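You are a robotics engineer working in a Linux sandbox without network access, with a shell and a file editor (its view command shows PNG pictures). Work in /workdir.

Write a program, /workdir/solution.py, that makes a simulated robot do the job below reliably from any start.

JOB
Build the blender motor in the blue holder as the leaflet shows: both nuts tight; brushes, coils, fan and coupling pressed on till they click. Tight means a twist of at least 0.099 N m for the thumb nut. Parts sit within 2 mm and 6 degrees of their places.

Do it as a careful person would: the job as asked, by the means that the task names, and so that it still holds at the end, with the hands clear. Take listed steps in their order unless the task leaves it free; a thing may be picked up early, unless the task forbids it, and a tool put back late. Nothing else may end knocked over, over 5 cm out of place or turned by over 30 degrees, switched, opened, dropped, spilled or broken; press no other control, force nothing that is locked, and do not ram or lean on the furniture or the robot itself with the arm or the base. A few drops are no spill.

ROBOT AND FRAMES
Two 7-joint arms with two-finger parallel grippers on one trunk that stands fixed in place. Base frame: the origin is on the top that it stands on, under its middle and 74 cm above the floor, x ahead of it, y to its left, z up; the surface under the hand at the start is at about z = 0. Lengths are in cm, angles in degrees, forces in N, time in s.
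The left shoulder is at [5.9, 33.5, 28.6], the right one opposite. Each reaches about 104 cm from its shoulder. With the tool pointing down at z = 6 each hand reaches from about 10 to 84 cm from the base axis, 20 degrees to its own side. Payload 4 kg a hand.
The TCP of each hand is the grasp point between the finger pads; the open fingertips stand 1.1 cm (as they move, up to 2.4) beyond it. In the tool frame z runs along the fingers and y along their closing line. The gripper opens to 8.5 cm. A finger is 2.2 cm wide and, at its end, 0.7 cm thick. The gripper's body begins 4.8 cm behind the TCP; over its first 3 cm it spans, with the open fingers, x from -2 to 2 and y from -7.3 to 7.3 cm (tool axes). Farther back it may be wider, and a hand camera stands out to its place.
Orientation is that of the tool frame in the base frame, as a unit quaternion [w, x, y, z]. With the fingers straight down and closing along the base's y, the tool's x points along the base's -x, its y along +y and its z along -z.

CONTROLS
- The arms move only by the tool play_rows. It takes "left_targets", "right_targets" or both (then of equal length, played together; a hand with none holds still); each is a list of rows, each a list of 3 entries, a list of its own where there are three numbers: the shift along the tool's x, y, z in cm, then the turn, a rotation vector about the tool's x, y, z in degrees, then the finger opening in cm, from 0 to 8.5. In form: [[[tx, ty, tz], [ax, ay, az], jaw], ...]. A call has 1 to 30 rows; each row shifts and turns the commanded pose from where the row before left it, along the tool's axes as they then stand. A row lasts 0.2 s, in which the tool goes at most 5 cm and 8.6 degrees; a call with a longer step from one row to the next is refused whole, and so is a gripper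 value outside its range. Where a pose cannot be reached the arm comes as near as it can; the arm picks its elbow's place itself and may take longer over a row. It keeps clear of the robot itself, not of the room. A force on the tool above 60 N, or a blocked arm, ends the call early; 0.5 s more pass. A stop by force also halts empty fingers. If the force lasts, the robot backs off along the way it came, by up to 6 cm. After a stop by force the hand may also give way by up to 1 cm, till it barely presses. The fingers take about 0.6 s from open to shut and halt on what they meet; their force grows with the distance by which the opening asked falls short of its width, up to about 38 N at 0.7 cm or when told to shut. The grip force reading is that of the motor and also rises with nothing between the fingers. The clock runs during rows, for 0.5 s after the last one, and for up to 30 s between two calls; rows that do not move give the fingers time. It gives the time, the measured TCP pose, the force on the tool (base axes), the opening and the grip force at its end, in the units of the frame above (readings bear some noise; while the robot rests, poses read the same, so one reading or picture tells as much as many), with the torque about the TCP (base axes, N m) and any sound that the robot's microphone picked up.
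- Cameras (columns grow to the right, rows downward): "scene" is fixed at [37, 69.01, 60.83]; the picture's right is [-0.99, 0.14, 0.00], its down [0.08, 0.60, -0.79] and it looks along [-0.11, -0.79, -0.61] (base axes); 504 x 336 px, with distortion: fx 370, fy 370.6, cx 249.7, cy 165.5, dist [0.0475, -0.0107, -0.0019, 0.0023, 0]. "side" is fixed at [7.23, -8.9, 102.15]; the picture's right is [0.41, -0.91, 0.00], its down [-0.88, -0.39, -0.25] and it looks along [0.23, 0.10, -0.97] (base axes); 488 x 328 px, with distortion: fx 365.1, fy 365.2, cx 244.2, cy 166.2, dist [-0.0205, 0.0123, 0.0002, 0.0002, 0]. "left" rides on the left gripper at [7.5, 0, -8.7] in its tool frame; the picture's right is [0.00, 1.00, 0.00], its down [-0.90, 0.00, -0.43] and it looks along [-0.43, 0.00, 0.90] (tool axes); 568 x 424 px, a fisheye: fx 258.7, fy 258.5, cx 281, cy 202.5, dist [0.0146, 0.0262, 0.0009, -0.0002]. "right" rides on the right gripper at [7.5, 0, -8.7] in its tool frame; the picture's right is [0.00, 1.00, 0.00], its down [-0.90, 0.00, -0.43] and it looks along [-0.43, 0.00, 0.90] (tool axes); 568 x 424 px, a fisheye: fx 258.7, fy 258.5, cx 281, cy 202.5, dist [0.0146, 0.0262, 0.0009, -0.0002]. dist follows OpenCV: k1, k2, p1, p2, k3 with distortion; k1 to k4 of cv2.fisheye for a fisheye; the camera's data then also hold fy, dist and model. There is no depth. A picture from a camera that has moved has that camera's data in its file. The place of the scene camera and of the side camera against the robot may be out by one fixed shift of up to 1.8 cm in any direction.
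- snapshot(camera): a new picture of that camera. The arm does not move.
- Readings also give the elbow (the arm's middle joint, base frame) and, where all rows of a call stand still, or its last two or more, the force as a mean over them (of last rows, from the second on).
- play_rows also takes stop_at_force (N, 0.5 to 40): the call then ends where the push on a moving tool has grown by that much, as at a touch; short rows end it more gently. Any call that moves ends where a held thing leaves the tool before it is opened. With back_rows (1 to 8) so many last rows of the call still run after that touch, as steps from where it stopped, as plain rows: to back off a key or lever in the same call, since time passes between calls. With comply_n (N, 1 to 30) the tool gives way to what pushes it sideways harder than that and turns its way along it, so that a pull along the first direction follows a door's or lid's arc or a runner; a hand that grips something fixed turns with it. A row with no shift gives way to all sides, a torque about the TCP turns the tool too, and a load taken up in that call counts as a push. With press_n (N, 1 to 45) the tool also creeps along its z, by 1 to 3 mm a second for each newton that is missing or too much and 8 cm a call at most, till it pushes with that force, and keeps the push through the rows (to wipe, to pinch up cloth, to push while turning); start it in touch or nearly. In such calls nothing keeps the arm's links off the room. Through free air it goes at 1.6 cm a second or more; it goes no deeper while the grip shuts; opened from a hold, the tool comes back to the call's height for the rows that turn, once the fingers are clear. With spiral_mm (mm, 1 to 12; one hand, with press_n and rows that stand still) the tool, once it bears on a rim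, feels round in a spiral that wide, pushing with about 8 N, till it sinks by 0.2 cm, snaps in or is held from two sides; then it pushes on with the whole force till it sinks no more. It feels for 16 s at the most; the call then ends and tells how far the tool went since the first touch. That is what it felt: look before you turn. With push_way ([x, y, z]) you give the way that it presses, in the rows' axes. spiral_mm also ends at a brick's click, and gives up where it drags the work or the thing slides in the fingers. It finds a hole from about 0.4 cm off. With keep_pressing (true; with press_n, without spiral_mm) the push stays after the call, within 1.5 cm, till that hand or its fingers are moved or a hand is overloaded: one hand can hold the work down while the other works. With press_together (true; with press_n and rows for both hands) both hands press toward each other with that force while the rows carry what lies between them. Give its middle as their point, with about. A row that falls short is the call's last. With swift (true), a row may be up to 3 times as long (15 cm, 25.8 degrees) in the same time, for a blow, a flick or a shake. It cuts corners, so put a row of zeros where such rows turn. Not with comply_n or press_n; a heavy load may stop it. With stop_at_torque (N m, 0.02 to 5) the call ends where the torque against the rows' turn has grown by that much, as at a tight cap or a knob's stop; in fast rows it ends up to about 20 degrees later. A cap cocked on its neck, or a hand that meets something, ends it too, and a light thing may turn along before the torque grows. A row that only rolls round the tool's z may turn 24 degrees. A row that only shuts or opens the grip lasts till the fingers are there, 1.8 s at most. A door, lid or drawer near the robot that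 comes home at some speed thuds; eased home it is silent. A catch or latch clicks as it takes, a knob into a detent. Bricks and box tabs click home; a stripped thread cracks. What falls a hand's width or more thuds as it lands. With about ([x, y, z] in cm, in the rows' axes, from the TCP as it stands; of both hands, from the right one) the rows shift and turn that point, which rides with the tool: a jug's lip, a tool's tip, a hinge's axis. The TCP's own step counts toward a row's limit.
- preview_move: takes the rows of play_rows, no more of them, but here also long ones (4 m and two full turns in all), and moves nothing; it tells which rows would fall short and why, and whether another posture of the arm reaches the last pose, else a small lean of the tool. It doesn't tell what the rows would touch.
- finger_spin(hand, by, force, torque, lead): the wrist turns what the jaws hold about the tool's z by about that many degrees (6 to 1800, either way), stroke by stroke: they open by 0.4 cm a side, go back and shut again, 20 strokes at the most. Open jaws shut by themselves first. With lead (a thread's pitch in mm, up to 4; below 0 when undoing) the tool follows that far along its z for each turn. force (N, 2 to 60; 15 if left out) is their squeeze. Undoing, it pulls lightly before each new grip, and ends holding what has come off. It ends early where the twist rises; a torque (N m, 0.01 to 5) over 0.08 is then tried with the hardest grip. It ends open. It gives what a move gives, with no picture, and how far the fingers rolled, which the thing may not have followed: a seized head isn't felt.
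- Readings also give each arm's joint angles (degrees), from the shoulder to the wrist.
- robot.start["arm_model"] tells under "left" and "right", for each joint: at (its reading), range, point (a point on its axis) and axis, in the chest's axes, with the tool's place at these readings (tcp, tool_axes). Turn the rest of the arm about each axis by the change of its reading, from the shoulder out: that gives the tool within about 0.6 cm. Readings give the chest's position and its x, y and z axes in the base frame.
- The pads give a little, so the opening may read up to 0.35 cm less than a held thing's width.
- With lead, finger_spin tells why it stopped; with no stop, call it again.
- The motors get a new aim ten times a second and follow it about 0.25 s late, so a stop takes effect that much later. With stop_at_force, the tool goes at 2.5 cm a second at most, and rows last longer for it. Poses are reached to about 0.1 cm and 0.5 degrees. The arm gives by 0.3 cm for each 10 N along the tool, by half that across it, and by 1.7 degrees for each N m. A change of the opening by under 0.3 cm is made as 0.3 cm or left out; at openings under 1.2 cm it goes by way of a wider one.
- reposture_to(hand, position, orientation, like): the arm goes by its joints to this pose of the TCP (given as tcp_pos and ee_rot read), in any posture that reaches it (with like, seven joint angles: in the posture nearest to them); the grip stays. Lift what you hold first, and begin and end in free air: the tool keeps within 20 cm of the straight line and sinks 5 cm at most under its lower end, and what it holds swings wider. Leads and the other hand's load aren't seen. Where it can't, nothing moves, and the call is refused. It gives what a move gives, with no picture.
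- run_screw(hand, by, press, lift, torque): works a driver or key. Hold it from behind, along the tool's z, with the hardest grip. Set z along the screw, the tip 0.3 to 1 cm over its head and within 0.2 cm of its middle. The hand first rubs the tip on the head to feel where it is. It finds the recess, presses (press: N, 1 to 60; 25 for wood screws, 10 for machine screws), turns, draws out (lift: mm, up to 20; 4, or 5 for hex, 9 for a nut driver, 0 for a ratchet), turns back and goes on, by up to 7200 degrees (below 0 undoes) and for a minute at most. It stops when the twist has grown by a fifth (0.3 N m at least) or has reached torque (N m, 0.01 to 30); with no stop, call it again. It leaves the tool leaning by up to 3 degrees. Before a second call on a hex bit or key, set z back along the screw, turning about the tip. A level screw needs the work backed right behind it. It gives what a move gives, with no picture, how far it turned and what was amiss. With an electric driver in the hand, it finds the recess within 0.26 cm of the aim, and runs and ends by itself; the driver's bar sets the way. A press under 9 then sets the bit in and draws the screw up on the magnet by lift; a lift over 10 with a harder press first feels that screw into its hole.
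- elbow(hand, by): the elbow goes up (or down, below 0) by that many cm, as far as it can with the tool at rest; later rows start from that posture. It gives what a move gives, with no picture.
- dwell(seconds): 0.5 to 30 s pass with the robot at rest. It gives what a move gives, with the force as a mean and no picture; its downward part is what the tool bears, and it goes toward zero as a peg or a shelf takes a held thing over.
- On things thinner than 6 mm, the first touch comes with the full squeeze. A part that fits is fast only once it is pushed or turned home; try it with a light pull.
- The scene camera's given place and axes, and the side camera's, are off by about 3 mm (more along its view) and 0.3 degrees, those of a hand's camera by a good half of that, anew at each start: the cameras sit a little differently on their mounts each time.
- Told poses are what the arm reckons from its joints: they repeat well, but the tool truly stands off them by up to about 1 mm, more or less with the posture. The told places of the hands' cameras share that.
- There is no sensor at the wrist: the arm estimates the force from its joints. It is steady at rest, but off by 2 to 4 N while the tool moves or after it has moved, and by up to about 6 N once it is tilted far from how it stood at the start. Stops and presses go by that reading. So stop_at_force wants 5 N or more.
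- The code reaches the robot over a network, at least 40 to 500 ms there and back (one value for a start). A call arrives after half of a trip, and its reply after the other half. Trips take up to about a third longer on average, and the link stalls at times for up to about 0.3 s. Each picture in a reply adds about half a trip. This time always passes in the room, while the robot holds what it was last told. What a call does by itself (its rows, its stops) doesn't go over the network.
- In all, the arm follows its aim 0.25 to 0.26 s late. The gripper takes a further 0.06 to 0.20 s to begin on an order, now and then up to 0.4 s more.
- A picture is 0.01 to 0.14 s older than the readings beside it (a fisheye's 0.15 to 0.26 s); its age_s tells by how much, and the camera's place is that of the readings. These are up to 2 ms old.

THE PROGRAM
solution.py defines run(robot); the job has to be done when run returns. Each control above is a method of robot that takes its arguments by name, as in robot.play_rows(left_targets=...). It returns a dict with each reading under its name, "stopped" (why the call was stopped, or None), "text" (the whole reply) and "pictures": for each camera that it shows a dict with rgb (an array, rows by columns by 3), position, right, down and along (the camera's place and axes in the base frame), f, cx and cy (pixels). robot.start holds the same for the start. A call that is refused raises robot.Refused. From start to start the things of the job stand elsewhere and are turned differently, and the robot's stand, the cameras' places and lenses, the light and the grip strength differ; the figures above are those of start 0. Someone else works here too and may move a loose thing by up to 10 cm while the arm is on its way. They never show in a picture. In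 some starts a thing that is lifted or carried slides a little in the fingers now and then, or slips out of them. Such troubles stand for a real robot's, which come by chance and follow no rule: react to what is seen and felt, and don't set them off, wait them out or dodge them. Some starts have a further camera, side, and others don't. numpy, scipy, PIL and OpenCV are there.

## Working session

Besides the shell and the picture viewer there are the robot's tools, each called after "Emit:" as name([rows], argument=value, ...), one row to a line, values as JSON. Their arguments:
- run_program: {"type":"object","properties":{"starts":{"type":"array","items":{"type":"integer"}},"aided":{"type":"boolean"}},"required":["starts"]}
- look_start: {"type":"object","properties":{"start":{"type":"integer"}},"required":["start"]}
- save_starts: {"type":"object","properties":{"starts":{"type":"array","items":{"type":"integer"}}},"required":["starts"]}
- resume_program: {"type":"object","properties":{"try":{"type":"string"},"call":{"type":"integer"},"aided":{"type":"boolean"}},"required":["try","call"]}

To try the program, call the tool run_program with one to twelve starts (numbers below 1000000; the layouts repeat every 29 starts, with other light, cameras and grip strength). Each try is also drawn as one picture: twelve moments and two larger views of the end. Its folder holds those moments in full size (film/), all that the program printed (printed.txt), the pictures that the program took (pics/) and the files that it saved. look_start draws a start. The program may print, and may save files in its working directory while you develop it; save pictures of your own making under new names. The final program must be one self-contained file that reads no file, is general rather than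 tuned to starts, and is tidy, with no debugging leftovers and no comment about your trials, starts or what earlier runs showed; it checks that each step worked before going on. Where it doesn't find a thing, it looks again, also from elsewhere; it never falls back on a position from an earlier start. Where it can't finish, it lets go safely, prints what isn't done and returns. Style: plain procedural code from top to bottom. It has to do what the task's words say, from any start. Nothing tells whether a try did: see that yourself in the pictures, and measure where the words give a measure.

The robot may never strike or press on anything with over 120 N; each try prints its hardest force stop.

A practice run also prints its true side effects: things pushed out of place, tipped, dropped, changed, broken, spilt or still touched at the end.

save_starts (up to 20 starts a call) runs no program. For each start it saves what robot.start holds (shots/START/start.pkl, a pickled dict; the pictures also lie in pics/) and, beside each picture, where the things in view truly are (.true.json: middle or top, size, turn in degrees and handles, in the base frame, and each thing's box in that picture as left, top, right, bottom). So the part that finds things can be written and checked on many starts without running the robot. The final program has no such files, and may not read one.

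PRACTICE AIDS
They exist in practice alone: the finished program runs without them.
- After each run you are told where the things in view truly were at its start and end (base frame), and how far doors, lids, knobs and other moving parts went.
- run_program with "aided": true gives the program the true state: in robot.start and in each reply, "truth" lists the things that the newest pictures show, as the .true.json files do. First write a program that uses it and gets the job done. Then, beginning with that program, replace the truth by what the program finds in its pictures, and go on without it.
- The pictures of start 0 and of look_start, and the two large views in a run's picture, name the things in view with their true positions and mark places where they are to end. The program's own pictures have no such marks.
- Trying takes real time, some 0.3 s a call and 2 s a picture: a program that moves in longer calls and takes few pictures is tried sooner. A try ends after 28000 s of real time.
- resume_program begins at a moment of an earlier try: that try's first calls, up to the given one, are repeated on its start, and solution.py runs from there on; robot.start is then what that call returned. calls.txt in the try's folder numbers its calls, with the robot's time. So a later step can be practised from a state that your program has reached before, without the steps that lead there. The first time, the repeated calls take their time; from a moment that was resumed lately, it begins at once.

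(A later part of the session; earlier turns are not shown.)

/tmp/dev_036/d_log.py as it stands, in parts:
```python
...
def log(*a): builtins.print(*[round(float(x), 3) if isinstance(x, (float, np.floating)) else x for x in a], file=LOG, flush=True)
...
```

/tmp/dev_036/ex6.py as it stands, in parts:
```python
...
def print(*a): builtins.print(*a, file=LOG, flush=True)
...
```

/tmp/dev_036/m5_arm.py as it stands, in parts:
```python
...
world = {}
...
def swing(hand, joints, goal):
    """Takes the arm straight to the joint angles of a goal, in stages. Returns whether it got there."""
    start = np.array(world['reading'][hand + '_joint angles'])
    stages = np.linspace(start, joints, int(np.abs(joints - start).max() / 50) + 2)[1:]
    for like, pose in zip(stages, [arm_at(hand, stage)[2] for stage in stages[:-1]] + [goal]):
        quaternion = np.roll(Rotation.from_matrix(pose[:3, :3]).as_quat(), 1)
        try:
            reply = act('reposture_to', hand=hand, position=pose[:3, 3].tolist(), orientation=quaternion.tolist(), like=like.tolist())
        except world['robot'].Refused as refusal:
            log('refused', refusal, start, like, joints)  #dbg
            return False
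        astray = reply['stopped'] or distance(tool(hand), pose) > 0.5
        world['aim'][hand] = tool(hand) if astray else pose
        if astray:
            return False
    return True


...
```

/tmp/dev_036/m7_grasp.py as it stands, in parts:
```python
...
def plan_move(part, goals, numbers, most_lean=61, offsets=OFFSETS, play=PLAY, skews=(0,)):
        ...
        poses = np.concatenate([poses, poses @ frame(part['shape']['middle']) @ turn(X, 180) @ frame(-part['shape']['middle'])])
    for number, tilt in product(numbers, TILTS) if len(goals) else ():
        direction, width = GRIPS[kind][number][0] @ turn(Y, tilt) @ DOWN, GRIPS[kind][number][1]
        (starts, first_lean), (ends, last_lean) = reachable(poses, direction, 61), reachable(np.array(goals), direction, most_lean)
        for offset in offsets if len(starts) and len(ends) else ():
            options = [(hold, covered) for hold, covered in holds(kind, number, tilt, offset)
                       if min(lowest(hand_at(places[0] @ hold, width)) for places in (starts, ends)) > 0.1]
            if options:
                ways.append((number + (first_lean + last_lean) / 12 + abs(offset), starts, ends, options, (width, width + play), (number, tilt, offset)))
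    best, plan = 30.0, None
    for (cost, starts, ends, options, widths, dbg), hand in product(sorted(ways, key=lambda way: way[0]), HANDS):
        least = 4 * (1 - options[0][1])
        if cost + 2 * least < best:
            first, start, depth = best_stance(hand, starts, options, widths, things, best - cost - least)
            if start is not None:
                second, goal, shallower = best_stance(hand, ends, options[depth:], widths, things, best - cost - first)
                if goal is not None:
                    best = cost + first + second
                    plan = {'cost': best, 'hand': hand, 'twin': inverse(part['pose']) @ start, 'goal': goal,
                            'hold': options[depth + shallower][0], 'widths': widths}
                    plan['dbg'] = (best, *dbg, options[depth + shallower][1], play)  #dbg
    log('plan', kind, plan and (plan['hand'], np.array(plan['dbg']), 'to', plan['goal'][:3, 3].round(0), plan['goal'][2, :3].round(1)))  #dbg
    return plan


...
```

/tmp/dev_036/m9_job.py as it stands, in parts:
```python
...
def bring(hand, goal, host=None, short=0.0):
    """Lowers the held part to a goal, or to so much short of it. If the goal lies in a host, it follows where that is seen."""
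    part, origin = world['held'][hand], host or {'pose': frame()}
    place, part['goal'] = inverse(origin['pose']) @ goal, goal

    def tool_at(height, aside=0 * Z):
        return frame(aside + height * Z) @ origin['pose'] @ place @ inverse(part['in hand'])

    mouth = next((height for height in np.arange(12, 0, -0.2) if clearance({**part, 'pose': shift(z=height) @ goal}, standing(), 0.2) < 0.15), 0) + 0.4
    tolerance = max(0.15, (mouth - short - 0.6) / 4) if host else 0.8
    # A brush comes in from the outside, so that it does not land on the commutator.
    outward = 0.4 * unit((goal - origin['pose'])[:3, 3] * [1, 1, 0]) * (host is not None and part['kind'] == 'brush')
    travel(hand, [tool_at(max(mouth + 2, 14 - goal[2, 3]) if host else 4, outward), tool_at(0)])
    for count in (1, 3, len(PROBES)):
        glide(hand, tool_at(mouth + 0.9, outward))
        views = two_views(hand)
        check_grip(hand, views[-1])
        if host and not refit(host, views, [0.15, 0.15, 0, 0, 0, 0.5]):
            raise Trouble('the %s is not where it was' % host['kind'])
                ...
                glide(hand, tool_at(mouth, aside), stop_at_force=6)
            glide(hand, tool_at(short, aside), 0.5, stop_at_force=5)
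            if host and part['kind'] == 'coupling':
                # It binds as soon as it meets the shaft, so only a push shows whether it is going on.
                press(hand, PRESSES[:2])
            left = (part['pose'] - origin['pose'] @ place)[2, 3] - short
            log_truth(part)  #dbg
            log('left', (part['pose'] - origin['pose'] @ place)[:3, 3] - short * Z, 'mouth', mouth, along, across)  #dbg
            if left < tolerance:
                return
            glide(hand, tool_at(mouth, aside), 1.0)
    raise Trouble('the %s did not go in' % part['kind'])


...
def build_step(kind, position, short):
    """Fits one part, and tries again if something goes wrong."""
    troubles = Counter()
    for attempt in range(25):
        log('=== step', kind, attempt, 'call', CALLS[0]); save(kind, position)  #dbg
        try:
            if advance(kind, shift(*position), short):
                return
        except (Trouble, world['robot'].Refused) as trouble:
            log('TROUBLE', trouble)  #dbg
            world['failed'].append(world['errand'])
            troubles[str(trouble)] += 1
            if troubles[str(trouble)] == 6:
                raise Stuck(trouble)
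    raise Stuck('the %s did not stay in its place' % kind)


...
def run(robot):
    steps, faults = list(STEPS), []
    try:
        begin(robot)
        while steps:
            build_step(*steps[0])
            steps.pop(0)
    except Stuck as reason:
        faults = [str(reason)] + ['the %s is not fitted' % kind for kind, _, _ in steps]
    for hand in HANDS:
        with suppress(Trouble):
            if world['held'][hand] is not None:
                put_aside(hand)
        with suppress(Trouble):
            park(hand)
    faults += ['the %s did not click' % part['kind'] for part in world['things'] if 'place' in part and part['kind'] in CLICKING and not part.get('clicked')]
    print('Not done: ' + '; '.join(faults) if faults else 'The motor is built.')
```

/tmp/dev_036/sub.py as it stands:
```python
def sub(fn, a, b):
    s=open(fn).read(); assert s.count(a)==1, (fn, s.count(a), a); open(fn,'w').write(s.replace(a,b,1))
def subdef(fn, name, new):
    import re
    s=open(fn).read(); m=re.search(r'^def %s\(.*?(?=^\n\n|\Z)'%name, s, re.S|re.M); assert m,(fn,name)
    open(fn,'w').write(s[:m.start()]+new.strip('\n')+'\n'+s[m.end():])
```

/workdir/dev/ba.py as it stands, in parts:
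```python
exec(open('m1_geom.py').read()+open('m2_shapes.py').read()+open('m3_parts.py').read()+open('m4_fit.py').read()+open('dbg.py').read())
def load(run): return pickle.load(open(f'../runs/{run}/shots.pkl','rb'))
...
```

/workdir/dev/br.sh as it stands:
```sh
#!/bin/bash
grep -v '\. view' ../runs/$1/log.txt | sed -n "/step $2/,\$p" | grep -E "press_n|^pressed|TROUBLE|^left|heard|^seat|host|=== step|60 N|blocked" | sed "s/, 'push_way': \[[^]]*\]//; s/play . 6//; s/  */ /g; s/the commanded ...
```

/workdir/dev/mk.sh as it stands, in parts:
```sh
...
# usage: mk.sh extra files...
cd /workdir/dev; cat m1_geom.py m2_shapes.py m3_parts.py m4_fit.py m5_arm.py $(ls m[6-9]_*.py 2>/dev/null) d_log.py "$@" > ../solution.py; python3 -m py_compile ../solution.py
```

```bash
cd /workdir/runs; for d in 037_start254 037_start288 037_start272; do echo "== $d"; n=$(grep -n "TROUBLE the coil did not go in" $d/log.txt | head -1 | cut -d: -f1); s=$(head -$n $d/log.txt | grep -n "=== step" | tail -1 | cut -d: -f1); sed -n "${s},${n}p" $d/log.txt | grep -E "^(truth|left)" | paste - - | sed 's/truth choke coil//; s/tilt 0 \[7.1, 9.4\]//; s/yaw [0-9.-]*//' | cut -c1-170 | tail -13; done; grep -h -B1 "^left" 03[3-7]_start*/log.txt | grep -A1 "truth choke coil" | grep -v '^--' | paste - - | grep "mouth 1.0" | sed -E 's/.* z \[([0-9.]+),.*left \[ *[-0-9.]+ +[-0-9.]+ +([-0-9.]+) *\].*/\1 \2/' | awk '{k=($1<8.8)?"in":"rim"; b=sprintf("%.2f",int(($2+1)/0.05)*0.05-1); c[k" "b]++} END{for(k in c)print k,c[k]}' | sort -k1,1 -k2,2n
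```

```text
== 037_start254
 off [-0.   -0.06 -0.14] tilt 1  z [9.0, 11.1] | host [-0.1  2.2  1.8] 	left [ 0.02 -0.05  0.54] mouth 1.0 0 0
 off [-0.01 -0.11 -0.13] tilt 1  z [9.0, 11.1] | host [-0.1  2.1  1.8] 	left [0.03 0.1  0.53] mouth 1.0 0.11 0
 off [-0.04 -0.1  -0.15] tilt 0  z [9.0, 11.1] | host [-0.09  2.3   1.8 ] 	left [ 0.05 -0.12  0.54] mouth 1.0 -0.11 0
 off [ 0.03 -0.13 -0.09] tilt 0  z [8.6, 10.7] | host [0.  2.2 1.5] 	left [-0.12  0.01  0.18] mouth 1.0 0.05 0.1
 off [ 0.02 -0.11 -0.12] tilt 0  z [9.0, 11.1] | host [-0.19  2.3   1.8 ] 	left [ 0.09 -0.11  0.51] mouth 1.0 -0.05 -0.1
 off [-0.   -0.08 -0.12] tilt 0  z [8.9, 11.0] | host [0.  2.1 1.7] 	left [-0.09 -0.04  0.41] mouth 1.0 -0.05 0.1
 off [-0.03 -0.1  -0.14] tilt 0  z [9.0, 11.1] | host [-0.2  2.1  1.8] 	left [ 0.14 -0.02  0.53] mouth 1.0 0.05 -0.1
 off [-0.02 -0.05 -0.11] tilt 0  z [9.0, 11.1] | host [0.  1.9 1.8] 	left [-0.06  0.14  0.51] mouth 1.0 0.18 0.1
 off [-0.   -0.03 -0.13] tilt 0  z [9.0, 11.1] | host [-0.2  2.2  1.8] 	left [ 0.11 -0.19  0.52] mouth 1.0 -0.18 -0.1
 off [-0.04 -0.11 -0.1 ] tilt 0  z [9.0, 11.1] | host [0.01 2.3  1.8 ] 	left [-0.04 -0.2   0.5 ] mouth 1.0 -0.18 0.1
 off [-0.03 -0.07 -0.1 ] tilt 0  z [9.0, 11.1] | host [-0.2  1.9  1.8] 	left [0.15 0.16 0.5 ] mouth 1.0 0.18 -0.1
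 off [-0.04 -0.07 -0.06] tilt 0  z [8.6, 10.7] | host [0.1 2.1 1.5] 	left [-0.15 -0.05  0.15] mouth 1.0 0 0.2
 off [ 0.01 -0.13 -0.09] tilt 0  z [9.0, 11.1] | host [-0.3  2.1  1.8] 	left [0.21 0.02 0.49] mouth 1.0 0 -0.2
== 037_start288
 off [-0.02 -0.03  0.09] tilt 0  z [9.0, 11.1] | host [ 0.1 -2.3  1.8] 	left [0.07 0.04 0.31] mouth 1.0 0 0
 off [-0.07 -0.06  0.07] tilt 0  z [9.0, 11.1] | host [ 0.2 -2.2  1.8] 	left [ 0.02 -0.03  0.33] mouth 1.0 0.11 0
 off [-0.04 -0.05  0.08] tilt 0  z [9.0, 11.1] | host [ 0.2 -2.4  1.8] 	left [-0.01  0.16  0.32] mouth 1.0 -0.11 0
 off [-0.03 -0.01  0.08] tilt 0  z [9.0, 11.1] | host [ 0.  -2.3  1.8] 	left [0.18 0.02 0.32] mouth 1.0 0.05 0.1
 off [-0.07 -0.08  0.08] tilt 0  z [9.0, 11.1] | host [ 0.3 -2.3  1.8] 	left [-0.08  0.09  0.32] mouth 1.0 -0.05 -0.1
 off [-0.03 -0.01  0.08] tilt 0  z [9.0, 11.1] | host [ 0.  -2.4  1.8] 	left [0.18 0.12 0.32] mouth 1.0 -0.05 0.1
 off [-0.   -0.06  0.06] tilt 0  z [9.0, 11.1] | host [ 0.2 -2.2  1.8] 	left [-0.04 -0.02  0.34] mouth 1.0 0.05 -0.1
 off [-0.02 -0.    0.09] tilt 0  z [9.0, 11.0] | host [ 0.  -2.1  1.8] 	left [ 0.08 -0.18  0.31] mouth 1.0 0.18 0.1
 off [-0.   -0.01  0.08] tilt 0  z [9.0, 11.1] | host [ 0.1 -2.5  1.8] 	left [-0.04  0.23  0.32] mouth 1.0 -0.18 -0.1
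 off [-0.02 -0.02  0.07] tilt 0  z [9.0, 11.1] | host [-0.1 -2.5  1.8] 	left [0.18 0.24 0.33] mouth 1.0 -0.18 0.1
 off [-0.07 -0.05  0.07] tilt 0  z [9.0, 11.1] | host [ 0.2 -2.1  1.8] 	left [-0.07 -0.13  0.33] mouth 1.0 0.18 -0.1
 off [ 0.01 -0.04  0.09] tilt 0  z [9.0, 11.1] | host [-0.2 -2.3  1.8] 	left [0.25 0.06 0.31] mouth 1.0 0 0.2
 off [-0.06  0.01  0.1 ] tilt 0  z [9.0, 11.1] | host [ 0.3 -2.3  1.8] 	left [-0.18  0.01  0.3 ] mouth 1.0 0 -0.2
== 037_start272
 off [-0.03 -0.01 -0.07] tilt 0  z [8.6, 10.7] | host [ 0.  -2.1  1.5] 	left [ 0.03 -0.04  0.17] mouth 1.0 0 0
 off [ 0.01 -0.03 -0.06] tilt 0  z [8.6, 10.7] | host [ 0.  -2.1  1.5] 	left [-0.01 -0.02  0.16] mouth 1.0 0.11 0
 off [-0.02  0.03 -0.13] tilt 0  z [9.0, 11.1] | host [ 0.  -2.3  1.8] 	left [0.02 0.12 0.53] mouth 1.0 -0.11 0
 off [-0.04  0.02 -0.08] tilt 0  z [8.9, 11.0] | host [ 0.  -2.1  1.8] 	left [ 0.04 -0.07  0.48] mouth 1.0 0.05 0.1
 off [-0.03  0.04 -0.13] tilt 0  z [9.0, 11.1] | host [ 0.1 -2.3  1.8] 	left [-0.07  0.11  0.53] mouth 1.0 -0.05 -0.1
 off [ 0.03 -0.04 -0.08] tilt 0  z [8.9, 11.0] | host [-0.1 -2.1  1.8] 	left [ 0.07 -0.01  0.48] mouth 1.0 -0.05 0.1
 off [ 0.02 -0.03 -0.08] tilt 0  z [8.6, 10.7] | host [ 0.  -2.1  1.5] 	left [-0.02 -0.02  0.18] mouth 1.0 0.05 -0.1
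 off [-0.02 -0.02 -0.15] tilt 0  z [9.0, 11.1] | host [-0.1 -2.   1.8] 	left [ 0.12 -0.13  0.55] mouth 1.0 0.18 0.1
 off [-0.02 -0.03 -0.14] tilt 0  z [9.0, 11.1] | host [ 0.1 -2.3  1.8] 	left [-0.08  0.18  0.54] mouth 1.0 -0.18 -0.1
 off [ 0.   -0.04 -0.11] tilt 0  z [9.0, 11.1] | host [-0.1 -2.3  1.8] 	left [0.1  0.19 0.51] mouth 1.0 -0.18 0.1
 off [ 0.   -0.   -0.12] tilt 0  z [9.0, 11.1] | host [ 0.1 -2.   1.8] 	left [-0.1  -0.15  0.52] mouth 1.0 0.18 -0.1
 off [ 0.04  0.04 -0.13] tilt 0  z [9.0, 11.1] | host [-0.2 -2.2  1.8] 	left [0.16 0.01 0.53] mouth 1.0 0 0.2
 off [ 0.01 -0.02 -0.09] tilt 0  z [9.0, 11.1] | host [ 0.2 -2.1  1.8] 	left [-0.21 -0.03  0.49] mouth 1.0 0 -0.2
in -0.05 5
in 0.00 56
in 0.05 6
in 0.10 2
in 0.15 6
rim -0.05 1
rim 0.00 1
rim 0.15 3
rim 0.20 5
rim 0.25 5
rim 0.30 67
rim 0.35 109
rim 0.40 5
rim 0.45 4
rim 0.50 20
rim 0.55 2
```

```bash
cd /workdir; grep -l spiral dev/*.py runs/*/solution.py 2>/dev/null | head -20; grep -h -i spiral runs/*/log.txt runs/*/printed.txt 2>/dev/null | cut -c1-260 | head -24
```

```text
dev/e1.py
runs/011_start11/solution.py
runs/012_start11/solution.py
runs/013_start11/solution.py
runs/014_start11/solution.py
runs/015_start11/solution.py
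runs/016_start11/solution.py
runs/017_start11/solution.py
runs/018_start11/solution.py
runs/019_start11/solution.py
runs/020_start11/solution.py
runs/025_start1/solution.py
runs/025_start11/solution.py
runs/026_start11/solution.py
runs/027_start0/solution.py
runs/027_start1/solution.py
runs/027_start11/solution.py
runs/027_start13/solution.py
runs/027_start2/solution.py
runs/027_start3/solution.py
   . 117 t196 play l 5 {'press_n': 8, 'spiral_mm': 3} [50.08 -5.04  5.63] F [-1.  2. -1.] w 4.8 34.8  stopped in row 5 (left hand): it sank and bears again, or is held from two sides; the commanded pose is now the measured one left joints allow a turn about th
after spiral [-0.11 -0.07 -0.43]
   . 788 t1370 play r 6 {'press_n': 8, 'push_way': [-0.0, 0.01, 1.0], 'spiral_mm': 3} [49.93  4.95 11.79] F [ 1. -0.  3.] w 2.21 43.3  stopped in row 6 (right hand): it sank and bears again, or is held from two sides; the commanded pose is now the measured one
   . 546 t931 play r 6 {'press_n': 8, 'push_way': [0.0, -0.0, 1.0], 'spiral_mm': 3} [50.04 -5.   11.79] F [-1.  2. -0.] w 2.21 34.6  stopped in row 6 (right hand): it sank and bears again, or is held from two sides; the commanded pose is now the measured one t
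   . 1401 t2472 play r 6 {'press_n': 8, 'push_way': [-0.01, 0.01, 1.0], 'spiral_mm': 3} [22.64 -0.04 11.72] F [-5.  3.  6.] w 1.21 37.6   the right tool went since the first touch: [0.08, -0.05, 0.01]
   . 320 t713 play l 6 {'press_n': 8, 'push_way': [0.38, 0.01, 0.93], 'spiral_mm': 3} [52.95  5.12 12.16] F [1. 0. 8.] w 1.2 42.9   the left tool went since the first touch: [-0.01, -0.15, -0.03]
   . 322 t731 play l 6 {'press_n': 8, 'push_way': [0.38, 0.0, 0.93], 'spiral_mm': 3} [52.78  5.03 12.17] F [ 2. -1.  9.] w 1.2 42.7   the left tool went since the first touch: [-0.13, -0.1, 0.0]
   . 332 t757 play l 6 {'press_n': 8, 'push_way': [0.38, 0.0, 0.93], 'spiral_mm': 3} [52.75  5.11 12.15] F [ 2. -2.  7.] w 1.2 42.2   the left tool went since the first touch: [0.09, 0.06, -0.07]
   . 334 t776 play l 6 {'press_n': 8, 'push_way': [0.37, -0.0, 0.93], 'spiral_mm': 3} [52.61  4.91 12.18] F [2. 1. 9.] w 1.15 42.4   the left tool went since the first touch: [-0.07, -0.19, -0.01]
   . 153 t339 play r 6 {'press_n': 8, 'push_way': [-0.66, -0.09, 0.75], 'spiral_mm': 3} [49.85 20.66  3.01] F [-4. -2.  5.] w 1.16 44.1   the right tool went since the first touch: [-0.26, 0.04, -0.03]
   . 612 t1123 play l 6 {'press_n': 8, 'push_way': [0.01, 0.0, 1.0], 'spiral_mm': 3} [55.22 11.4  10.83] F [-2.  3.  7.] w 1.2 43.3   the left tool went since the first touch: [0.11, -0.23, 0.02]
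   . 614 t1141 play l 6 {'press_n': 8, 'push_way': [0.01, 0.01, 1.0], 'spiral_mm': 3} [55.34 11.24 10.83] F [-3.  1.  6.] w 1.2 44.2   the left tool went since the first touch: [0.19, -0.04, 0.01]
   . 626 t1170 play l 6 {'press_n': 8, 'push_way': [0.01, -0.0, 1.0], 'spiral_mm': 3} [55.53 11.21 10.85] F [-6.  2.  9.] w 1.2 43.5   the left tool went since the first touch: [0.14, 0.02, 0.01]
   . 628 t1189 play l 6 {'press_n': 8, 'push_way': [0.0, -0.01, 1.0], 'spiral_mm': 3} [55.52 11.29 10.79] F [-4.  2.  5.] w 1.2 43.7   the left tool went since the first touch: [-0.1, 0.06, -0.05]
   . 685 t1259 play l 6 {'press_n': 8, 'push_way': [0.0, -0.0, 1.0], 'spiral_mm': 3} [54.98 11.8   9.52] F [-2.  1. -1.] w 1.2 43.0  stopped in row 6 (left hand): it sank and bears again, or is held from two sides; the commanded pose is now the measured one th
   . 399 t739 play l 6 {'press_n': 8, 'push_way': [0.03, -0.0, 1.0], 'spiral_mm': 3} [50.27  4.84 11.21] F [-1.  3.  5.] w 0.76 36.8   the left tool went since the first touch: [0.17, -0.13, -0.05]
   . 401 t757 play l 6 {'press_n': 8, 'push_way': [0.03, -0.0, 1.0], 'spiral_mm': 3} [50.45  4.68 11.21] F [-1.  1.  4.] w 0.76 37.2   the left tool went since the first touch: [0.15, -0.13, 0.0]
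   . 413 t788 play l 6 {'press_n': 8, 'push_way': [0.02, -0.0, 1.0], 'spiral_mm': 3} [50.31  4.87 11.11] F [-3.  0.  5.] w 0.76 36.9   the left tool went since the first touch: [-0.12, 0.05, -0.09]
   . 415 t806 play l 6 {'press_n': 8, 'push_way': [0.01, -0.01, 1.0], 'spiral_mm': 3} [50.34  5.   11.09] F [-4. -2.  7.] w 0.76 37.1   the left tool went since the first touch: [-0.02, 0.13, -0.05]
   . 527 t956 play l 6 {'press_n': 8, 'push_way': [0.62, 0.01, 0.79], 'spiral_mm': 3} [49.22 19.64  2.86] F [ 4. -2.  5.] w 1.68 36.4   the left tool went since the first touch: [-0.31, -0.2, 0.0]
   . 529 t974 play l 6 {'press_n': 8, 'push_way': [0.62, -0.0, 0.78], 'spiral_mm': 3} [49.49 19.42  2.86] F [1. 4. 5.] w 1.68 36.9   the left tool went since the first touch: [0.27, -0.25, 0.02]
   . 539 t999 play l 6 {'press_n': 8, 'push_way': [0.62, -0.0, 0.78], 'spiral_mm': 3} [49.77 19.33  2.83] F [-1.  6.  6.] w 1.68 36.7   the left tool went since the first touch: [0.25, -0.15, 0.01]
   . 541 t1018 play l 6 {'press_n': 8, 'push_way': [0.62, -0.0, 0.78], 'spiral_mm': 3} [49.45 19.14  2.82] F [ 3. -3.  4.] w 1.68 37.1   the left tool went since the first touch: [-0.33, -0.2, 0.01]
   . 561 t1053 play l 6 {'press_n': 8, 'push_way': [0.62, 0.0, 0.78], 'spiral_mm': 3} [41.06 24.65  2.84] F [2. 5. 7.] w 1.68 36.8   the left tool went since the first touch: [0.31, -0.3, 0.0]
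```

```bash
cd /workdir/runs; cat > /tmp/st.py <<'E'
import re,glob,collections
S=collections.defaultdict(list)
for f in sorted(glob.glob('/workdir/runs/03[3-7]_start*/log.txt')):
    kind=None;n=0;mouth=0
    for l in list(open(f))+['=== step end 0']:
        if l.startswith('=== step'):
            if n and mouth>0.5: S[kind].append(n)
            kind=re.match(r'=== step (\D+) ',l).group(1); n=0; mouth=0
        m=re.match(r'left \[.*\] mouth ([\d.]+)',l)
        if m: n+=1; mouth=float(m.group(1))
for k,v in S.items(): print(k,len(v),sorted(collections.Counter(v).items()))
E
python3 /tmp/st.py; grep -h TROUBLE 03[357]_start*/log.txt | sort | uniq -c | sort -rn | head -30
```

```text
bearing 80 [(1, 67), (2, 6), (3, 7)]
long spacer 90 [(1, 90)]
stator 46 [(1, 39), (2, 3), (3, 2), (7, 1), (17, 1)]
short spacer 92 [(1, 91), (2, 1)]
rotor 42 [(1, 41), (2, 1)]
plate 48 [(1, 35), (2, 4), (3, 2), (17, 4), (18, 3)]
brush 83 [(1, 73), (2, 5), (3, 4), (4, 1)]
bridge 39 [(1, 38), (2, 1)]
nut 83 [(1, 82), (2, 1)]
coil 74 [(1, 32), (2, 13), (3, 7), (5, 3), (6, 4), (8, 4), (10, 2), (11, 1), (12, 3), (16, 1), (17, 4)]
fan 34 [(1, 21), (2, 3), (3, 7), (6, 1), (8, 2)]
coupling 34 [(1, 32), (2, 2)]
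     14 TROUBLE there is no way to take the coil
      6 TROUBLE there is no way to take the bridge
      6 TROUBLE the coil is not where it was
      5 TROUBLE the brush slipped out
      4 TROUBLE the coil did not go in
      2 TROUBLE the left hand found no way
      2 TROUBLE the fingers did not get hold of the short spacer
      2 TROUBLE the fingers did not get hold of the long spacer
      2 TROUBLE the fingers did not get hold of the coil
      2 TROUBLE the brush is not where it was
      2 TROUBLE the bridge slipped out
      2 TROUBLE something near the brush has moved
      1 TROUBLE the stator did not go in
      1 TROUBLE the short spacer is not where it was
      1 TROUBLE the nut is not where it was
      1 TROUBLE the long spacer slipped out
      1 TROUBLE the fingers did not get hold of the nut
      1 TROUBLE the fingers did not get hold of the brush
      1 TROUBLE the fingers did not get hold of the bridge
      1 TROUBLE the coil slipped out
      1 TROUBLE the bearing slipped out
```

```bash
cd /workdir/runs; grep -A1 " fing " 037_start265/log.txt | grep -v '^--' | cut -c1-330 | sed -n '1,4p;50,76p' ; for d in 037_start*; do grep -A1 " fing " $d/log.txt | grep -v '^--' | paste - - | grep -c "0.26"; done | tr '\n' ' '
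```

```text
   . 775 t1504 fing r 0 {'by': 70, 'force': 38, 'torque': 0.13, 'lead': 0.8} [25.02  2.31 12.4 ] F [1. 0. 1.] w 2.17 0.0   fingers rolled: 70.0 | strokes: 2
truth thumb nut off [-0.02  0.02 -0.06] tilt 0 yaw 154.0 z [9.4, 10.8] | host [ 2.2  -0.01  5.7 ] tilt 0 [2.3, 6.5]
   . 777 t1515 fing r 0 {'by': 70, 'force': 38, 'torque': 0.13, 'lead': 0.8} [24.99  2.29 12.34] F [2. 0. 1.] w 2.17 0.0   fingers rolled: 70.0 | strokes: 2
truth thumb nut off [-0.02  0.02 -0.06] tilt 0 yaw 84.0 z [9.4, 10.8] | host [ 2.2  -0.01  5.7 ] tilt 0 [2.3, 6.5]
truth thumb nut off [-0.02  0.02 -0.36] tilt 0 yaw -37.0 z [9.1, 10.5] | host [ 2.2  -0.01  5.4 ] tilt 0 [2.3, 6.5]
   . 825 t1774 fing r 0 {'by': 70, 'force': 38, 'torque': 0.13, 'lead': 0.8} [25.01  2.27 12.35] F [ 1. -1.  0.] w 2.17 0.1   fingers rolled: 70.0 | strokes: 2
truth thumb nut off [-0.02  0.02 -0.36] tilt 0 yaw -107.0 z [9.1, 10.5] | host [ 2.2  -0.01  5.4 ] tilt 0 [2.3, 6.5]
   . 827 t1785 fing r 0 {'by': 70, 'force': 38, 'torque': 0.13, 'lead': 0.8} [25.01  2.25 12.35] F [ 3. -2.  1.] w 2.01 0.1   fingers rolled: 70.0 | strokes: 2
truth thumb nut off [-0.02  0.02 -0.46] tilt 0 yaw -172.0 z [9.0, 10.4] | host [ 2.2  -0.01  5.3 ] tilt 0 [2.3, 6.5]
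   . 829 t1796 fing r 0 {'by': 70, 'force': 38, 'torque': 0.13, 'lead': 0.8} [25.03  2.31 12.33] F [ 2. -1.  0.] w 2.17 0.2   fingers rolled: 70.0 | strokes: 2
truth thumb nut off [-0.02  0.02 -0.46] tilt 0 yaw 118.0 z [9.0, 10.4] | host [ 2.2  -0.01  5.3 ] tilt 0 [2.3, 6.5]
   . 831 t1807 fing r 0 {'by': 70, 'force': 38, 'torque': 0.13, 'lead': 0.8} [25.    2.29 12.33] F [2. 1. 1.] w 2.11 0.1   fingers rolled: 70.0 | strokes: 2
truth thumb nut off [-0.02  0.02 -0.46] tilt 0 yaw 53.0 z [9.0, 10.4] | host [ 2.2  -0.01  5.3 ] tilt 0 [2.3, 6.5]
   . 833 t1818 fing r 0 {'by': 70, 'force': 38, 'torque': 0.13, 'lead': 0.8} [25.04  2.31 12.26] F [ 1. -1.  1.] w 2.17 0.1   fingers rolled: 70.0 | strokes: 2
truth thumb nut off [-0.02  0.02 -0.46] tilt 0 yaw -17.0 z [9.0, 10.4] | host [ 2.2  -0.01  5.3 ] tilt 0 [2.3, 6.5]
   . 835 t1828 fing r 0 {'by': 70, 'force': 38, 'torque': 0.13, 'lead': 0.8} [25.02  2.3  12.36] F [ 2. -0.  2.] w 2.11 0.1   fingers rolled: 70.0 | strokes: 2
truth thumb nut off [-0.02  0.02 -0.46] tilt 0 yaw -82.0 z [9.0, 10.4] | host [ 2.2  -0.01  5.3 ] tilt 0 [2.3, 6.5]
   . 837 t1839 fing r 0 {'by': 70, 'force': 38, 'torque': 0.13, 'lead': 0.8} [25.04  2.26 12.39] F [ 0. -1.  1.] w 2.17 0.1   fingers rolled: 70.0 | strokes: 2
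truth thumb nut off [ 0.08  0.02 -0.46] tilt 0 yaw -152.0 z [9.0, 10.4] | host [ 2.2  -0.11  5.3 ] tilt 0 [2.3, 6.5]
   . 839 t1854 fing r 0 {'by': 70, 'force': 38, 'torque': 0.13, 'lead': 0.8} [25.03  2.29 12.4 ] F [ 2. -1.  2.] w 2.11 0.0  the twist at the wrist rose to the torque asked for fingers rolled: 12.0 | strokes: 2 | stopped: the twist at the wrist rose to the torque asked for
truth thumb nut off [-0.02  0.02 -0.46] tilt 0 yaw -161.0 z [9.0, 10.4] | host [ 2.3  -0.01  5.3 ] tilt 0 [2.3, 6.5]
   . 841 t1869 fing r 0 {'by': 70, 'force': 38, 'torque': 0.13, 'lead': 0.8} [25.06  2.21 12.36] F [ 2. -2.  1.] w 2.11 0.1  the twist at the wrist rose to the torque asked for fingers rolled: 12.0 | strokes: 2 | stopped: the twist at the wrist rose to the torque asked for
truth thumb nut off [-0.02 -0.08 -0.46] tilt 0 yaw -168.0 z [9.0, 10.4] | host [ 2.2  -0.01  5.3 ] tilt 0 [2.3, 6.5]
   . 843 t1887 fing r 0 {'by': 70, 'force': 38, 'torque': 0.26, 'lead': 0.8} [25.03  2.3  12.4 ] F [ 2. -0.  1.] w 2.2 0.1  the twist at the wrist rose to the torque asked for fingers rolled: 57.0 | strokes: 2 | stopped: the twist at the wrist rose to the torque asked for
truth thumb nut off [-0.02  0.02 -0.46] tilt 0 yaw 171.0 z [9.0, 10.4] | host [ 2.2  -0.01  5.3 ] tilt 0 [2.3, 6.5]
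   . 897 t1985 fing l 0 {'by': 70, 'force': 38, 'torque': 0.13, 'lead': 0.8} [25.04 -2.27 12.3 ] F [ 2.  1. -1.] w 2.17 0.0   fingers rolled: 70.0 | strokes: 2
truth thumb nut off [-0.08 -0.04 -0.01] tilt 0 yaw 170.0 z [9.4, 10.8] | host [-2.3   0.01  5.7 ] tilt 0 [2.3, 6.5]
   . 899 t1996 fing l 0 {'by': 70, 'force': 38, 'torque': 0.13, 'lead': 0.8} [25.05 -2.27 12.2 ] F [3. 0. 0.] w 2.01 0.1   fingers rolled: 70.0 | strokes: 2
truth thumb nut off [-0.08 -0.04 -0.01] tilt 0 yaw 100.0 z [9.4, 10.8] | host [-2.3   0.01  5.7 ] tilt 0 [2.3, 6.5]
   . 901 t2006 fing l 0 {'by': 70, 'force': 38, 'torque': 0.13, 'lead': 0.8} [25.05 -2.28 12.27] F [ 3.  1. -0.] w 2.17 0.1   fingers rolled: 70.0 | strokes: 2
truth thumb nut off [-0.08 -0.04 -0.01] tilt 0 yaw 29.0 z [9.4, 10.8] | host [-2.3   0.01  5.7 ] tilt 0 [2.3, 6.5]
2 2 2 2 9 2 2 9 2 2 2 2 
```

```bash
cd /workdir/dev; cat > /tmp/ed.py <<'E'
from sub import *
sub('m9_job.py', """    tolerance = max(0.15, (mouth - short - 0.6) / 4) if host else 0.8
""", """    tolerance, rim = max(0.15, (mouth - short - 0.6) / 4) if host else 0.8, 0
""")
sub('m9_job.py', """            if left < tolerance:
                return
""", """            # It is in if it got to the goal, or nearly there and clearly deeper than where it was stopped before.
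            rim = max(rim, left)
            if left < tolerance or left < min(tolerance + 0.1, rim - 0.28):
                return
""")
sub('m7_grasp.py', "options, (width, width + play), (number, tilt, offset)))", "options, (width, width + play)))")
sub('m7_grasp.py', "options, widths, dbg), hand", "options, widths), hand")
sub('m7_grasp.py', "plan['dbg'] = (best, *dbg, options[depth + shallower][1], play)", "plan['dbg'] = (best, widths[0], options[depth + shallower][1], play)")
sub('m9_job.py', "    for attempt in range(25):\n        log('=== step', kind, attempt,", "    for _ in range(25):\n        log('=== step', kind, _,")
sub('m9_job.py', "    except Stuck as reason:", "    except (Stuck, Trouble, robot.Refused) as reason:")
sub('m5_arm.py', """        except world['robot'].Refused as refusal:
            log('refused', refusal, start, like, joints)  #dbg
""", """        except world['robot'].Refused:
            log('refused', start, like, joints)  #dbg
""")
sub('m4_fit.py', "", "") if False else None
E
PYTHONPATH=.:$PYTHONPATH python3 /tmp/ed.py
cat > fin.sh <<'E'
#!/bin/bash
cd /workdir/dev; cat m[1-9]_*.py | grep -v '#dbg$' | python3 -c "import sys; print(sys.stdin.read().rstrip())" > /tmp/final.py; python3 -m py_compile /tmp/final.py && cp /tmp/final.py ../solution.py
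E
chmod +x fin.sh; ./fin.sh; wc ../solution.py; grep -n -E "log\(|dbg|TRUTH|truth|CALLS|open\(" ../solution.py; python3 -m pyflakes ../solution.py 2>&1 | head; awk '{n=length($0); if(n>120)a++; if(n>130)b++; if(n>140)c++; if(n>150)d++} END{print a,b,c,d}' ../solution.py; awk 'length($0)>140{print FILENAME":"FNR": "length($0)}' m[1-9]_*.py | wc -l
```

```text
 1827 12779 97727 ../solution.py
811:        traits = np.stack([np.log(grey + 0.03), (red - green) / (grey + 0.1), (blue - green) / (grey + 0.1)], -1)
python3.13: No module named pyflakes
126 57 17 6
20
```

```bash
cd /workdir/dev; cat > lint.py <<'E'
import ast,builtins,collections
src=open('/tmp/final.py').read(); tree=ast.parse(src)
loads=collections.Counter(n.id for n in ast.walk(tree) if isinstance(n,ast.Name) and isinstance(n.ctx,ast.Load))
top=set()
for n in tree.body:
    if isinstance(n,(ast.FunctionDef,ast.ClassDef)): top.add(n.name)
    elif isinstance(n,(ast.Import,ast.ImportFrom)): top|={(a.asname or a.name) for a in n.names}
    elif isinstance(n,ast.Assign): top|={m.id for t in n.targets for m in ast.walk(t) if isinstance(m,ast.Name) and isinstance(m.ctx,ast.Store)}
print('unused top',[t for t in top if not loads[t]])
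for f in tree.body:
    if isinstance(f,ast.FunctionDef):
        st={n.id for n in ast.walk(f) if isinstance(n,ast.Name) and isinstance(n.ctx,ast.Store)}|{a.arg for n in ast.walk(f) if isinstance(n,ast.arguments) for a in n.args+[x for x in (n.vararg,n.kwarg) if x]}|{n.name for n in ast.walk(f) if isinstance(n,(ast.FunctionDef,ast.ExceptHandler)) and n is not f and n.name}
        ld={n.id for n in ast.walk(f) if isinstance(n,ast.Name) and isinstance(n.ctx,ast.Load)}
        if st-ld-{'_'}: print(f.name,'unused',st-ld-{'_'})
        und=ld-st-top-set(dir(builtins))
        if und: print(f.name,'UNDEFINED',und)
        if st&top: print(f.name,'shadows',st&top)
E
python3 lint.py; awk 'length($0)>130 && !/#dbg$/{print FILENAME":"FNR": "$0}' m[1-9]_*.py
```

```text
unused top ['run']
faces shadows {'across'}
fingertips shadows {'opening'}
gripper shadows {'opening'}
pads shadows {'opening'}
edge_profiles shadows {'across'}
fit shadows {'across'}
hand_at shadows {'opening'}
cross_bench unused {'strain'}
calibrate unused {'quality'}
plan_move shadows {'play'}
bring shadows {'across'}
m2_shapes.py:93:         for z in np.unique(prisms[:, 5:7][(prisms[:, 5:7] >= bottom) & (prisms[:, 5:7] <= top)]) if prism[8] == HOLE else (bottom, top):
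m2_shapes.py:95:             around = np.stack([material_at(shape, rim + 0.02 * (a * out + b * Z)) for a, b in ((1, 1), (1, -1), (-1, -1), (-1, 1))], 1)
m2_shapes.py:108:             edges.append(np.column_stack([wall, np.tile(Z, (len(wall), 1)), normals, np.sin(np.minimum(bends, np.pi / 2)), np.full(len(wall), number)])[keep])
m2_shapes.py:112:     shape['rims'] = [np.concatenate([outline(prism, 8 * spacing, 3)[0] + z * Z for z in prism[5:7]]) for prism in shape['solids'].astype(float)]
m3_parts.py:22:                          + disc(1.38, 1.0, 1.65, STEEL, sharp=False) + disc(1.09, 1.1, 9, HOLE, sharp=False) + disc(0.5, 0.7, 9, HOLE, sharp=False)
m3_parts.py:32:                         + box(6, 2, 10, 45, DARK, -4, radius=2) + disc(5.2, 0, 34, WHITE, 6, 33) + disc(5.2, 0, 34, WHITE, 6, -33), 0.8),
m3_parts.py:44:                          + disc(1.6, 1.4, 1.9, STEEL) + disc(1.38, 1.4, 2.3, STEEL, sharp=False) + disc(1.09, 1.9, 9, HOLE, sharp=False)
m3_parts.py:47:     'coil': make_shape(disc(0.25, 0.03, 0.6, DARK) + disc(0.61, 0.49, 0.79, DARK) + disc(0.61, 1.84, 2.08, DARK) + disc(0.6, 0.79, 1.84, COPPER)),
m3_parts.py:57:                   for row, kinds in zip((-1, 0, 1), [('bearing', 'long spacer', 'short spacer')] * 2 + [('nut', 'nut', 'coupling')])
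m3_parts.py:64: STEPS = [('bearing', (0, 0, 1.1), 0.4), ('long spacer', (STUD, 0, 1.1), 0.6), ('long spacer', (-STUD, 0, 1.1), 0.6), ('stator', (0, 0, 2.3), 0),
m3_parts.py:65:          ('short spacer', (STUD, 0, 5.7), 0), ('short spacer', (-STUD, 0, 5.7), 0), ('rotor', (0, 0, 0.8), 0), ('plate', (0, 0, 6.7), 0),
m3_parts.py:66:          ('brush', (0, SLOT, 6.6), 0.05), ('brush', (0, -SLOT, 6.6), 0.05), ('bridge', (0, 0, 7.1), 0), ('bearing', (0, 0, 9.0), 0.2),
m3_parts.py:67:          ('nut', (STUD, 0, 9.0), 0.5), ('nut', (-STUD, 0, 9.0), 0.5), ('coil', (0, SOCKET, 8.5), 0.05), ('coil', (0, -SOCKET, 8.5), 0.05),
m3_parts.py:107:         prisms += link(inner, outer, 0.65, 1.4) + link(side * [1.27, -7.75], inner, 0.62, 1.95) + link(outer, side * elbow, 0.65, 1.4)
m3_parts.py:118:         rubber, backing, knuckle = (sorted(side * (opening / 2 + np.array(layer))) for layer in ((0, 0.165), (0.165, 0.65), (0.3, 2.5)))
m5_arm.py:37:     """Joint angles that reach the pose, one set for each swivel of the elbow. The shoulder and the wrist always bend the same way."""
m5_arm.py:208:             reply = act('reposture_to', hand=hand, position=pose[:3, 3].tolist(), orientation=quaternion.tolist(), like=like.tolist())
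m5_arm.py:231:     return all(carried_clearance(hand, frame(way * k / count) @ start, margin + 0.1) > min(margin, at_first + 0.04 * k) for k in range(1, count + 1))
m5_arm.py:324:         trials = [fit(pads(view['opening']), frame(depth * view['pose'][:3, 2]) @ told, [bare], [0.14] * 3 + [0] * 3, reach=12) for depth in (-0.3, 0, 0.3)]
m6_find.py:5:     [0, 0, 0, 9, 9, 9], [-1.6, 0, 0.03, 0.42, 0.1, 0.08], [-0.8, 0.18, -0.38, 0.45, 0.17, 0.13], [-0.95, 0.5, -0.3, 0.4, 0.2, 0.13],
m6_find.py:31:         odds = np.stack([(1 + (((traits - row[:3]) / row[3:]) ** 2).sum(-1) / 6) ** -2.25 / row[3:].prod() ** 0.5 for row in COLOURS])
m6_find.py:51:     mask = (np.hypot(columns - view['centre'][0], rows - view['centre'][1]) < 1.05 * view['focal'][0]) & ~cover(view, view['hand'] + list(things))
m6_find.py:66:         weight = np.maximum(seen[..., -1:], 0) * np.minimum(45 ** 2 / ((points - view['pose'][:3, 3]) ** 2).sum(-1, keepdims=True), 1.5)
m6_find.py:78:         groups += [(point, material, weight / len(tops)) for point, material in zip(apply(pose, tops[:, :3]), tops[:, 6].astype(int))]
m6_find.py:101:     fits = [fit(SHAPES[kind], pose, views, [0.4, 0.4, 0, 0, 0, 2], world['things']) for _, yaw, pose in options if abs(wrap(yaw - likeliest)) < 25]
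m6_find.py:138:     free = np.all([gap(thing['shape'], apply(inverse(thing['pose']), spots)) > 0.3 for thing in things if thing['kind'] in BULKY], 0)
m6_find.py:144:     """Some points on a part's faces, their materials, directions all round, and how much each point shows toward each of these."""
m6_find.py:149:     shown = np.array([np.maximum(rows[:, 3:6] @ way, 0) * ~hidden(rows[:, :3], 50 * way, [new_thing(kind, np.eye(4))]) for way in ways])
m6_find.py:168:     """Whether the views show a thing at a pose where its edges match this well. If that is only fair, a part's colours must not speak against it."""
m6_find.py:202:         noise = spread * random.normal(size=(300, 6)) * (np.arange(300) % 20 > 0)[:, None] * [1, 1, 1, not resting, not resting, 1]
m6_find.py:203:         centres, turns = centres[parents] + 0.15 * shape['reach'] * noise[:, :3], Rotation.from_rotvec(0.3 * noise[:, 3:]) * turns[parents]
m6_find.py:224:             ray, stencil = view['pose'][:3, 3] - [spot[0], spot[1], level], np.zeros((2 * margin + 1, 2 * margin + 1, 2), np.float32)
m6_find.py:236:     """The pose made level, and set on the floor, if it nearly is. A round part that does not stand is rolled till its y axis is level."""
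m6_find.py:274:     fits = [fit(part['shape'], part['pose'] @ centre @ spin @ inverse(centre), views, [0.05, 0.05, 0.05, 0, 0, 5], standing(part), 4)
m6_find.py:284:     """The part of one of these kinds that close views show at a spot, or None. A part that is guessed to be there is tried too."""
m7_grasp.py:27: TILTS = sorted({wrap(quarter + sign * tilt) for quarter in (0, 90, 180, 270) for sign in (1, -1) for tilt in (0, 12, 22, 30, 38, 45)})
m7_grasp.py:41:     """The tool's poses in the part's frame, from a deep bite to a shallow one, each with the share of the faces that it covers."""
m7_grasp.py:77:     return sum(hand == who and distance(pose, where) < 3 and np.linalg.norm(rotation_between(pose, where)) < 20 for who, where in world['failed'])
m7_grasp.py:105:         (starts, first_lean), (ends, last_lean) = reachable(poses, direction, 61), reachable(np.array(goals), direction, most_lean)
m7_grasp.py:138:     return np.min([gap(thing['shape'], apply(inverse(thing['pose']), spots)) - 4 * (thing['kind'] in BULKY) for thing in things], 0)
m7_grasp.py:169:         plans = [(plan_move(part, [shift(z=drop) @ place for place in places], range(len(GRIPS[kind])), **options), drop) for drop in drops]
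m7_grasp.py:176:             plan = best_plan([place for sign in (1, -1) for place in free_places(part, turn(X if kind == 'bridge' else Y, sign * lean))])
m7_grasp.py:191:     round_it = np.array([radius * turn(Z, yaw)[:3, 0] for radius in part['shape']['reach'] + np.arange(0, 2.1, 0.5) for yaw in range(0, 360, 15)])
m7_grasp.py:198:     """A hand, the pose at which its closed fingertips stand just over a part, and the first of the ways that it can go from there; or None."""
m7_grasp.py:204:         options = [(hand, pose, *best_posture(hand, approach(pose) + [frame(way) @ pose])) for hand, pose in product(HANDS, poses)]
m7_grasp.py:205:         for hand, pose, strain, joints in sorted(options, key=lambda option: option[2] + 0.1 * angle(option[1][:3, 2], -Z) + 4 * failures(*option[:2])):
m8_look.py:5:             [(20, 38, 34, 0, 90), (24, 12, 30, 0, 180), (44, 34, 32, 0, 90), (44, 4, 30, 0, 180), (64, 30, 32, 15, 90), (72, 6, 30, 30, 0)]]
m8_look.py:77:         if cost < best[0] and all(clearance(hand_at(pose, 8.5), things) > 1.2 and arm_clearance(hand, angles) > 1 for pose, angles in zip(poses, joints)):
m9_job.py:16:     drop, pixels = (pose - lower)[2, 3], np.diff([project(view, apply(where, part['shape']['middle'])) for where in (pose, lower)], axis=0)
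m9_job.py:39:     reached = any(glide(hand, part['pose'] @ hold, stop_at_force=7) for _ in range(2))      # the force reading may stop it once in free air
m9_job.py:63:     mouth = next((height for height in np.arange(12, 0, -0.2) if clearance({**part, 'pose': shift(z=height) @ goal}, standing(), 0.2) < 0.15), 0) + 0.4
m9_job.py:185:         hand = reach_over(part, [over @ turn(Z, yaw) for yaw in range(0, 360, 90)], 1.3 if part['kind'] in ('fan', 'bearing') else 0)
m9_job.py:196:     """Drags a part that the fingers cannot go round with their closed tips: into its pocket if it lies on the rim, else to more room."""
m9_job.py:289:     neighbours = [other for other in sorted(loose(part, *but), key=lambda other: separation(other, part)) if separation(other, part) < 6]
m9_job.py:290:     if not (any(shift_part(other) for other in in_the_way(part, *but)) or (part['pose'][2, 2] > 0.94 and fit_part(part, place, short))
m9_job.py:348:     world.update(robot=robot, reading=robot.start, things=[new_thing('trunk', frame())], lost=[], inspected=[], failed=[], clicks=0,
m9_job.py:379:     faults += ['the %s did not click' % part['kind'] for part in world['things'] if 'place' in part and part['kind'] in CLICKING and not part.get('clicked')]
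```

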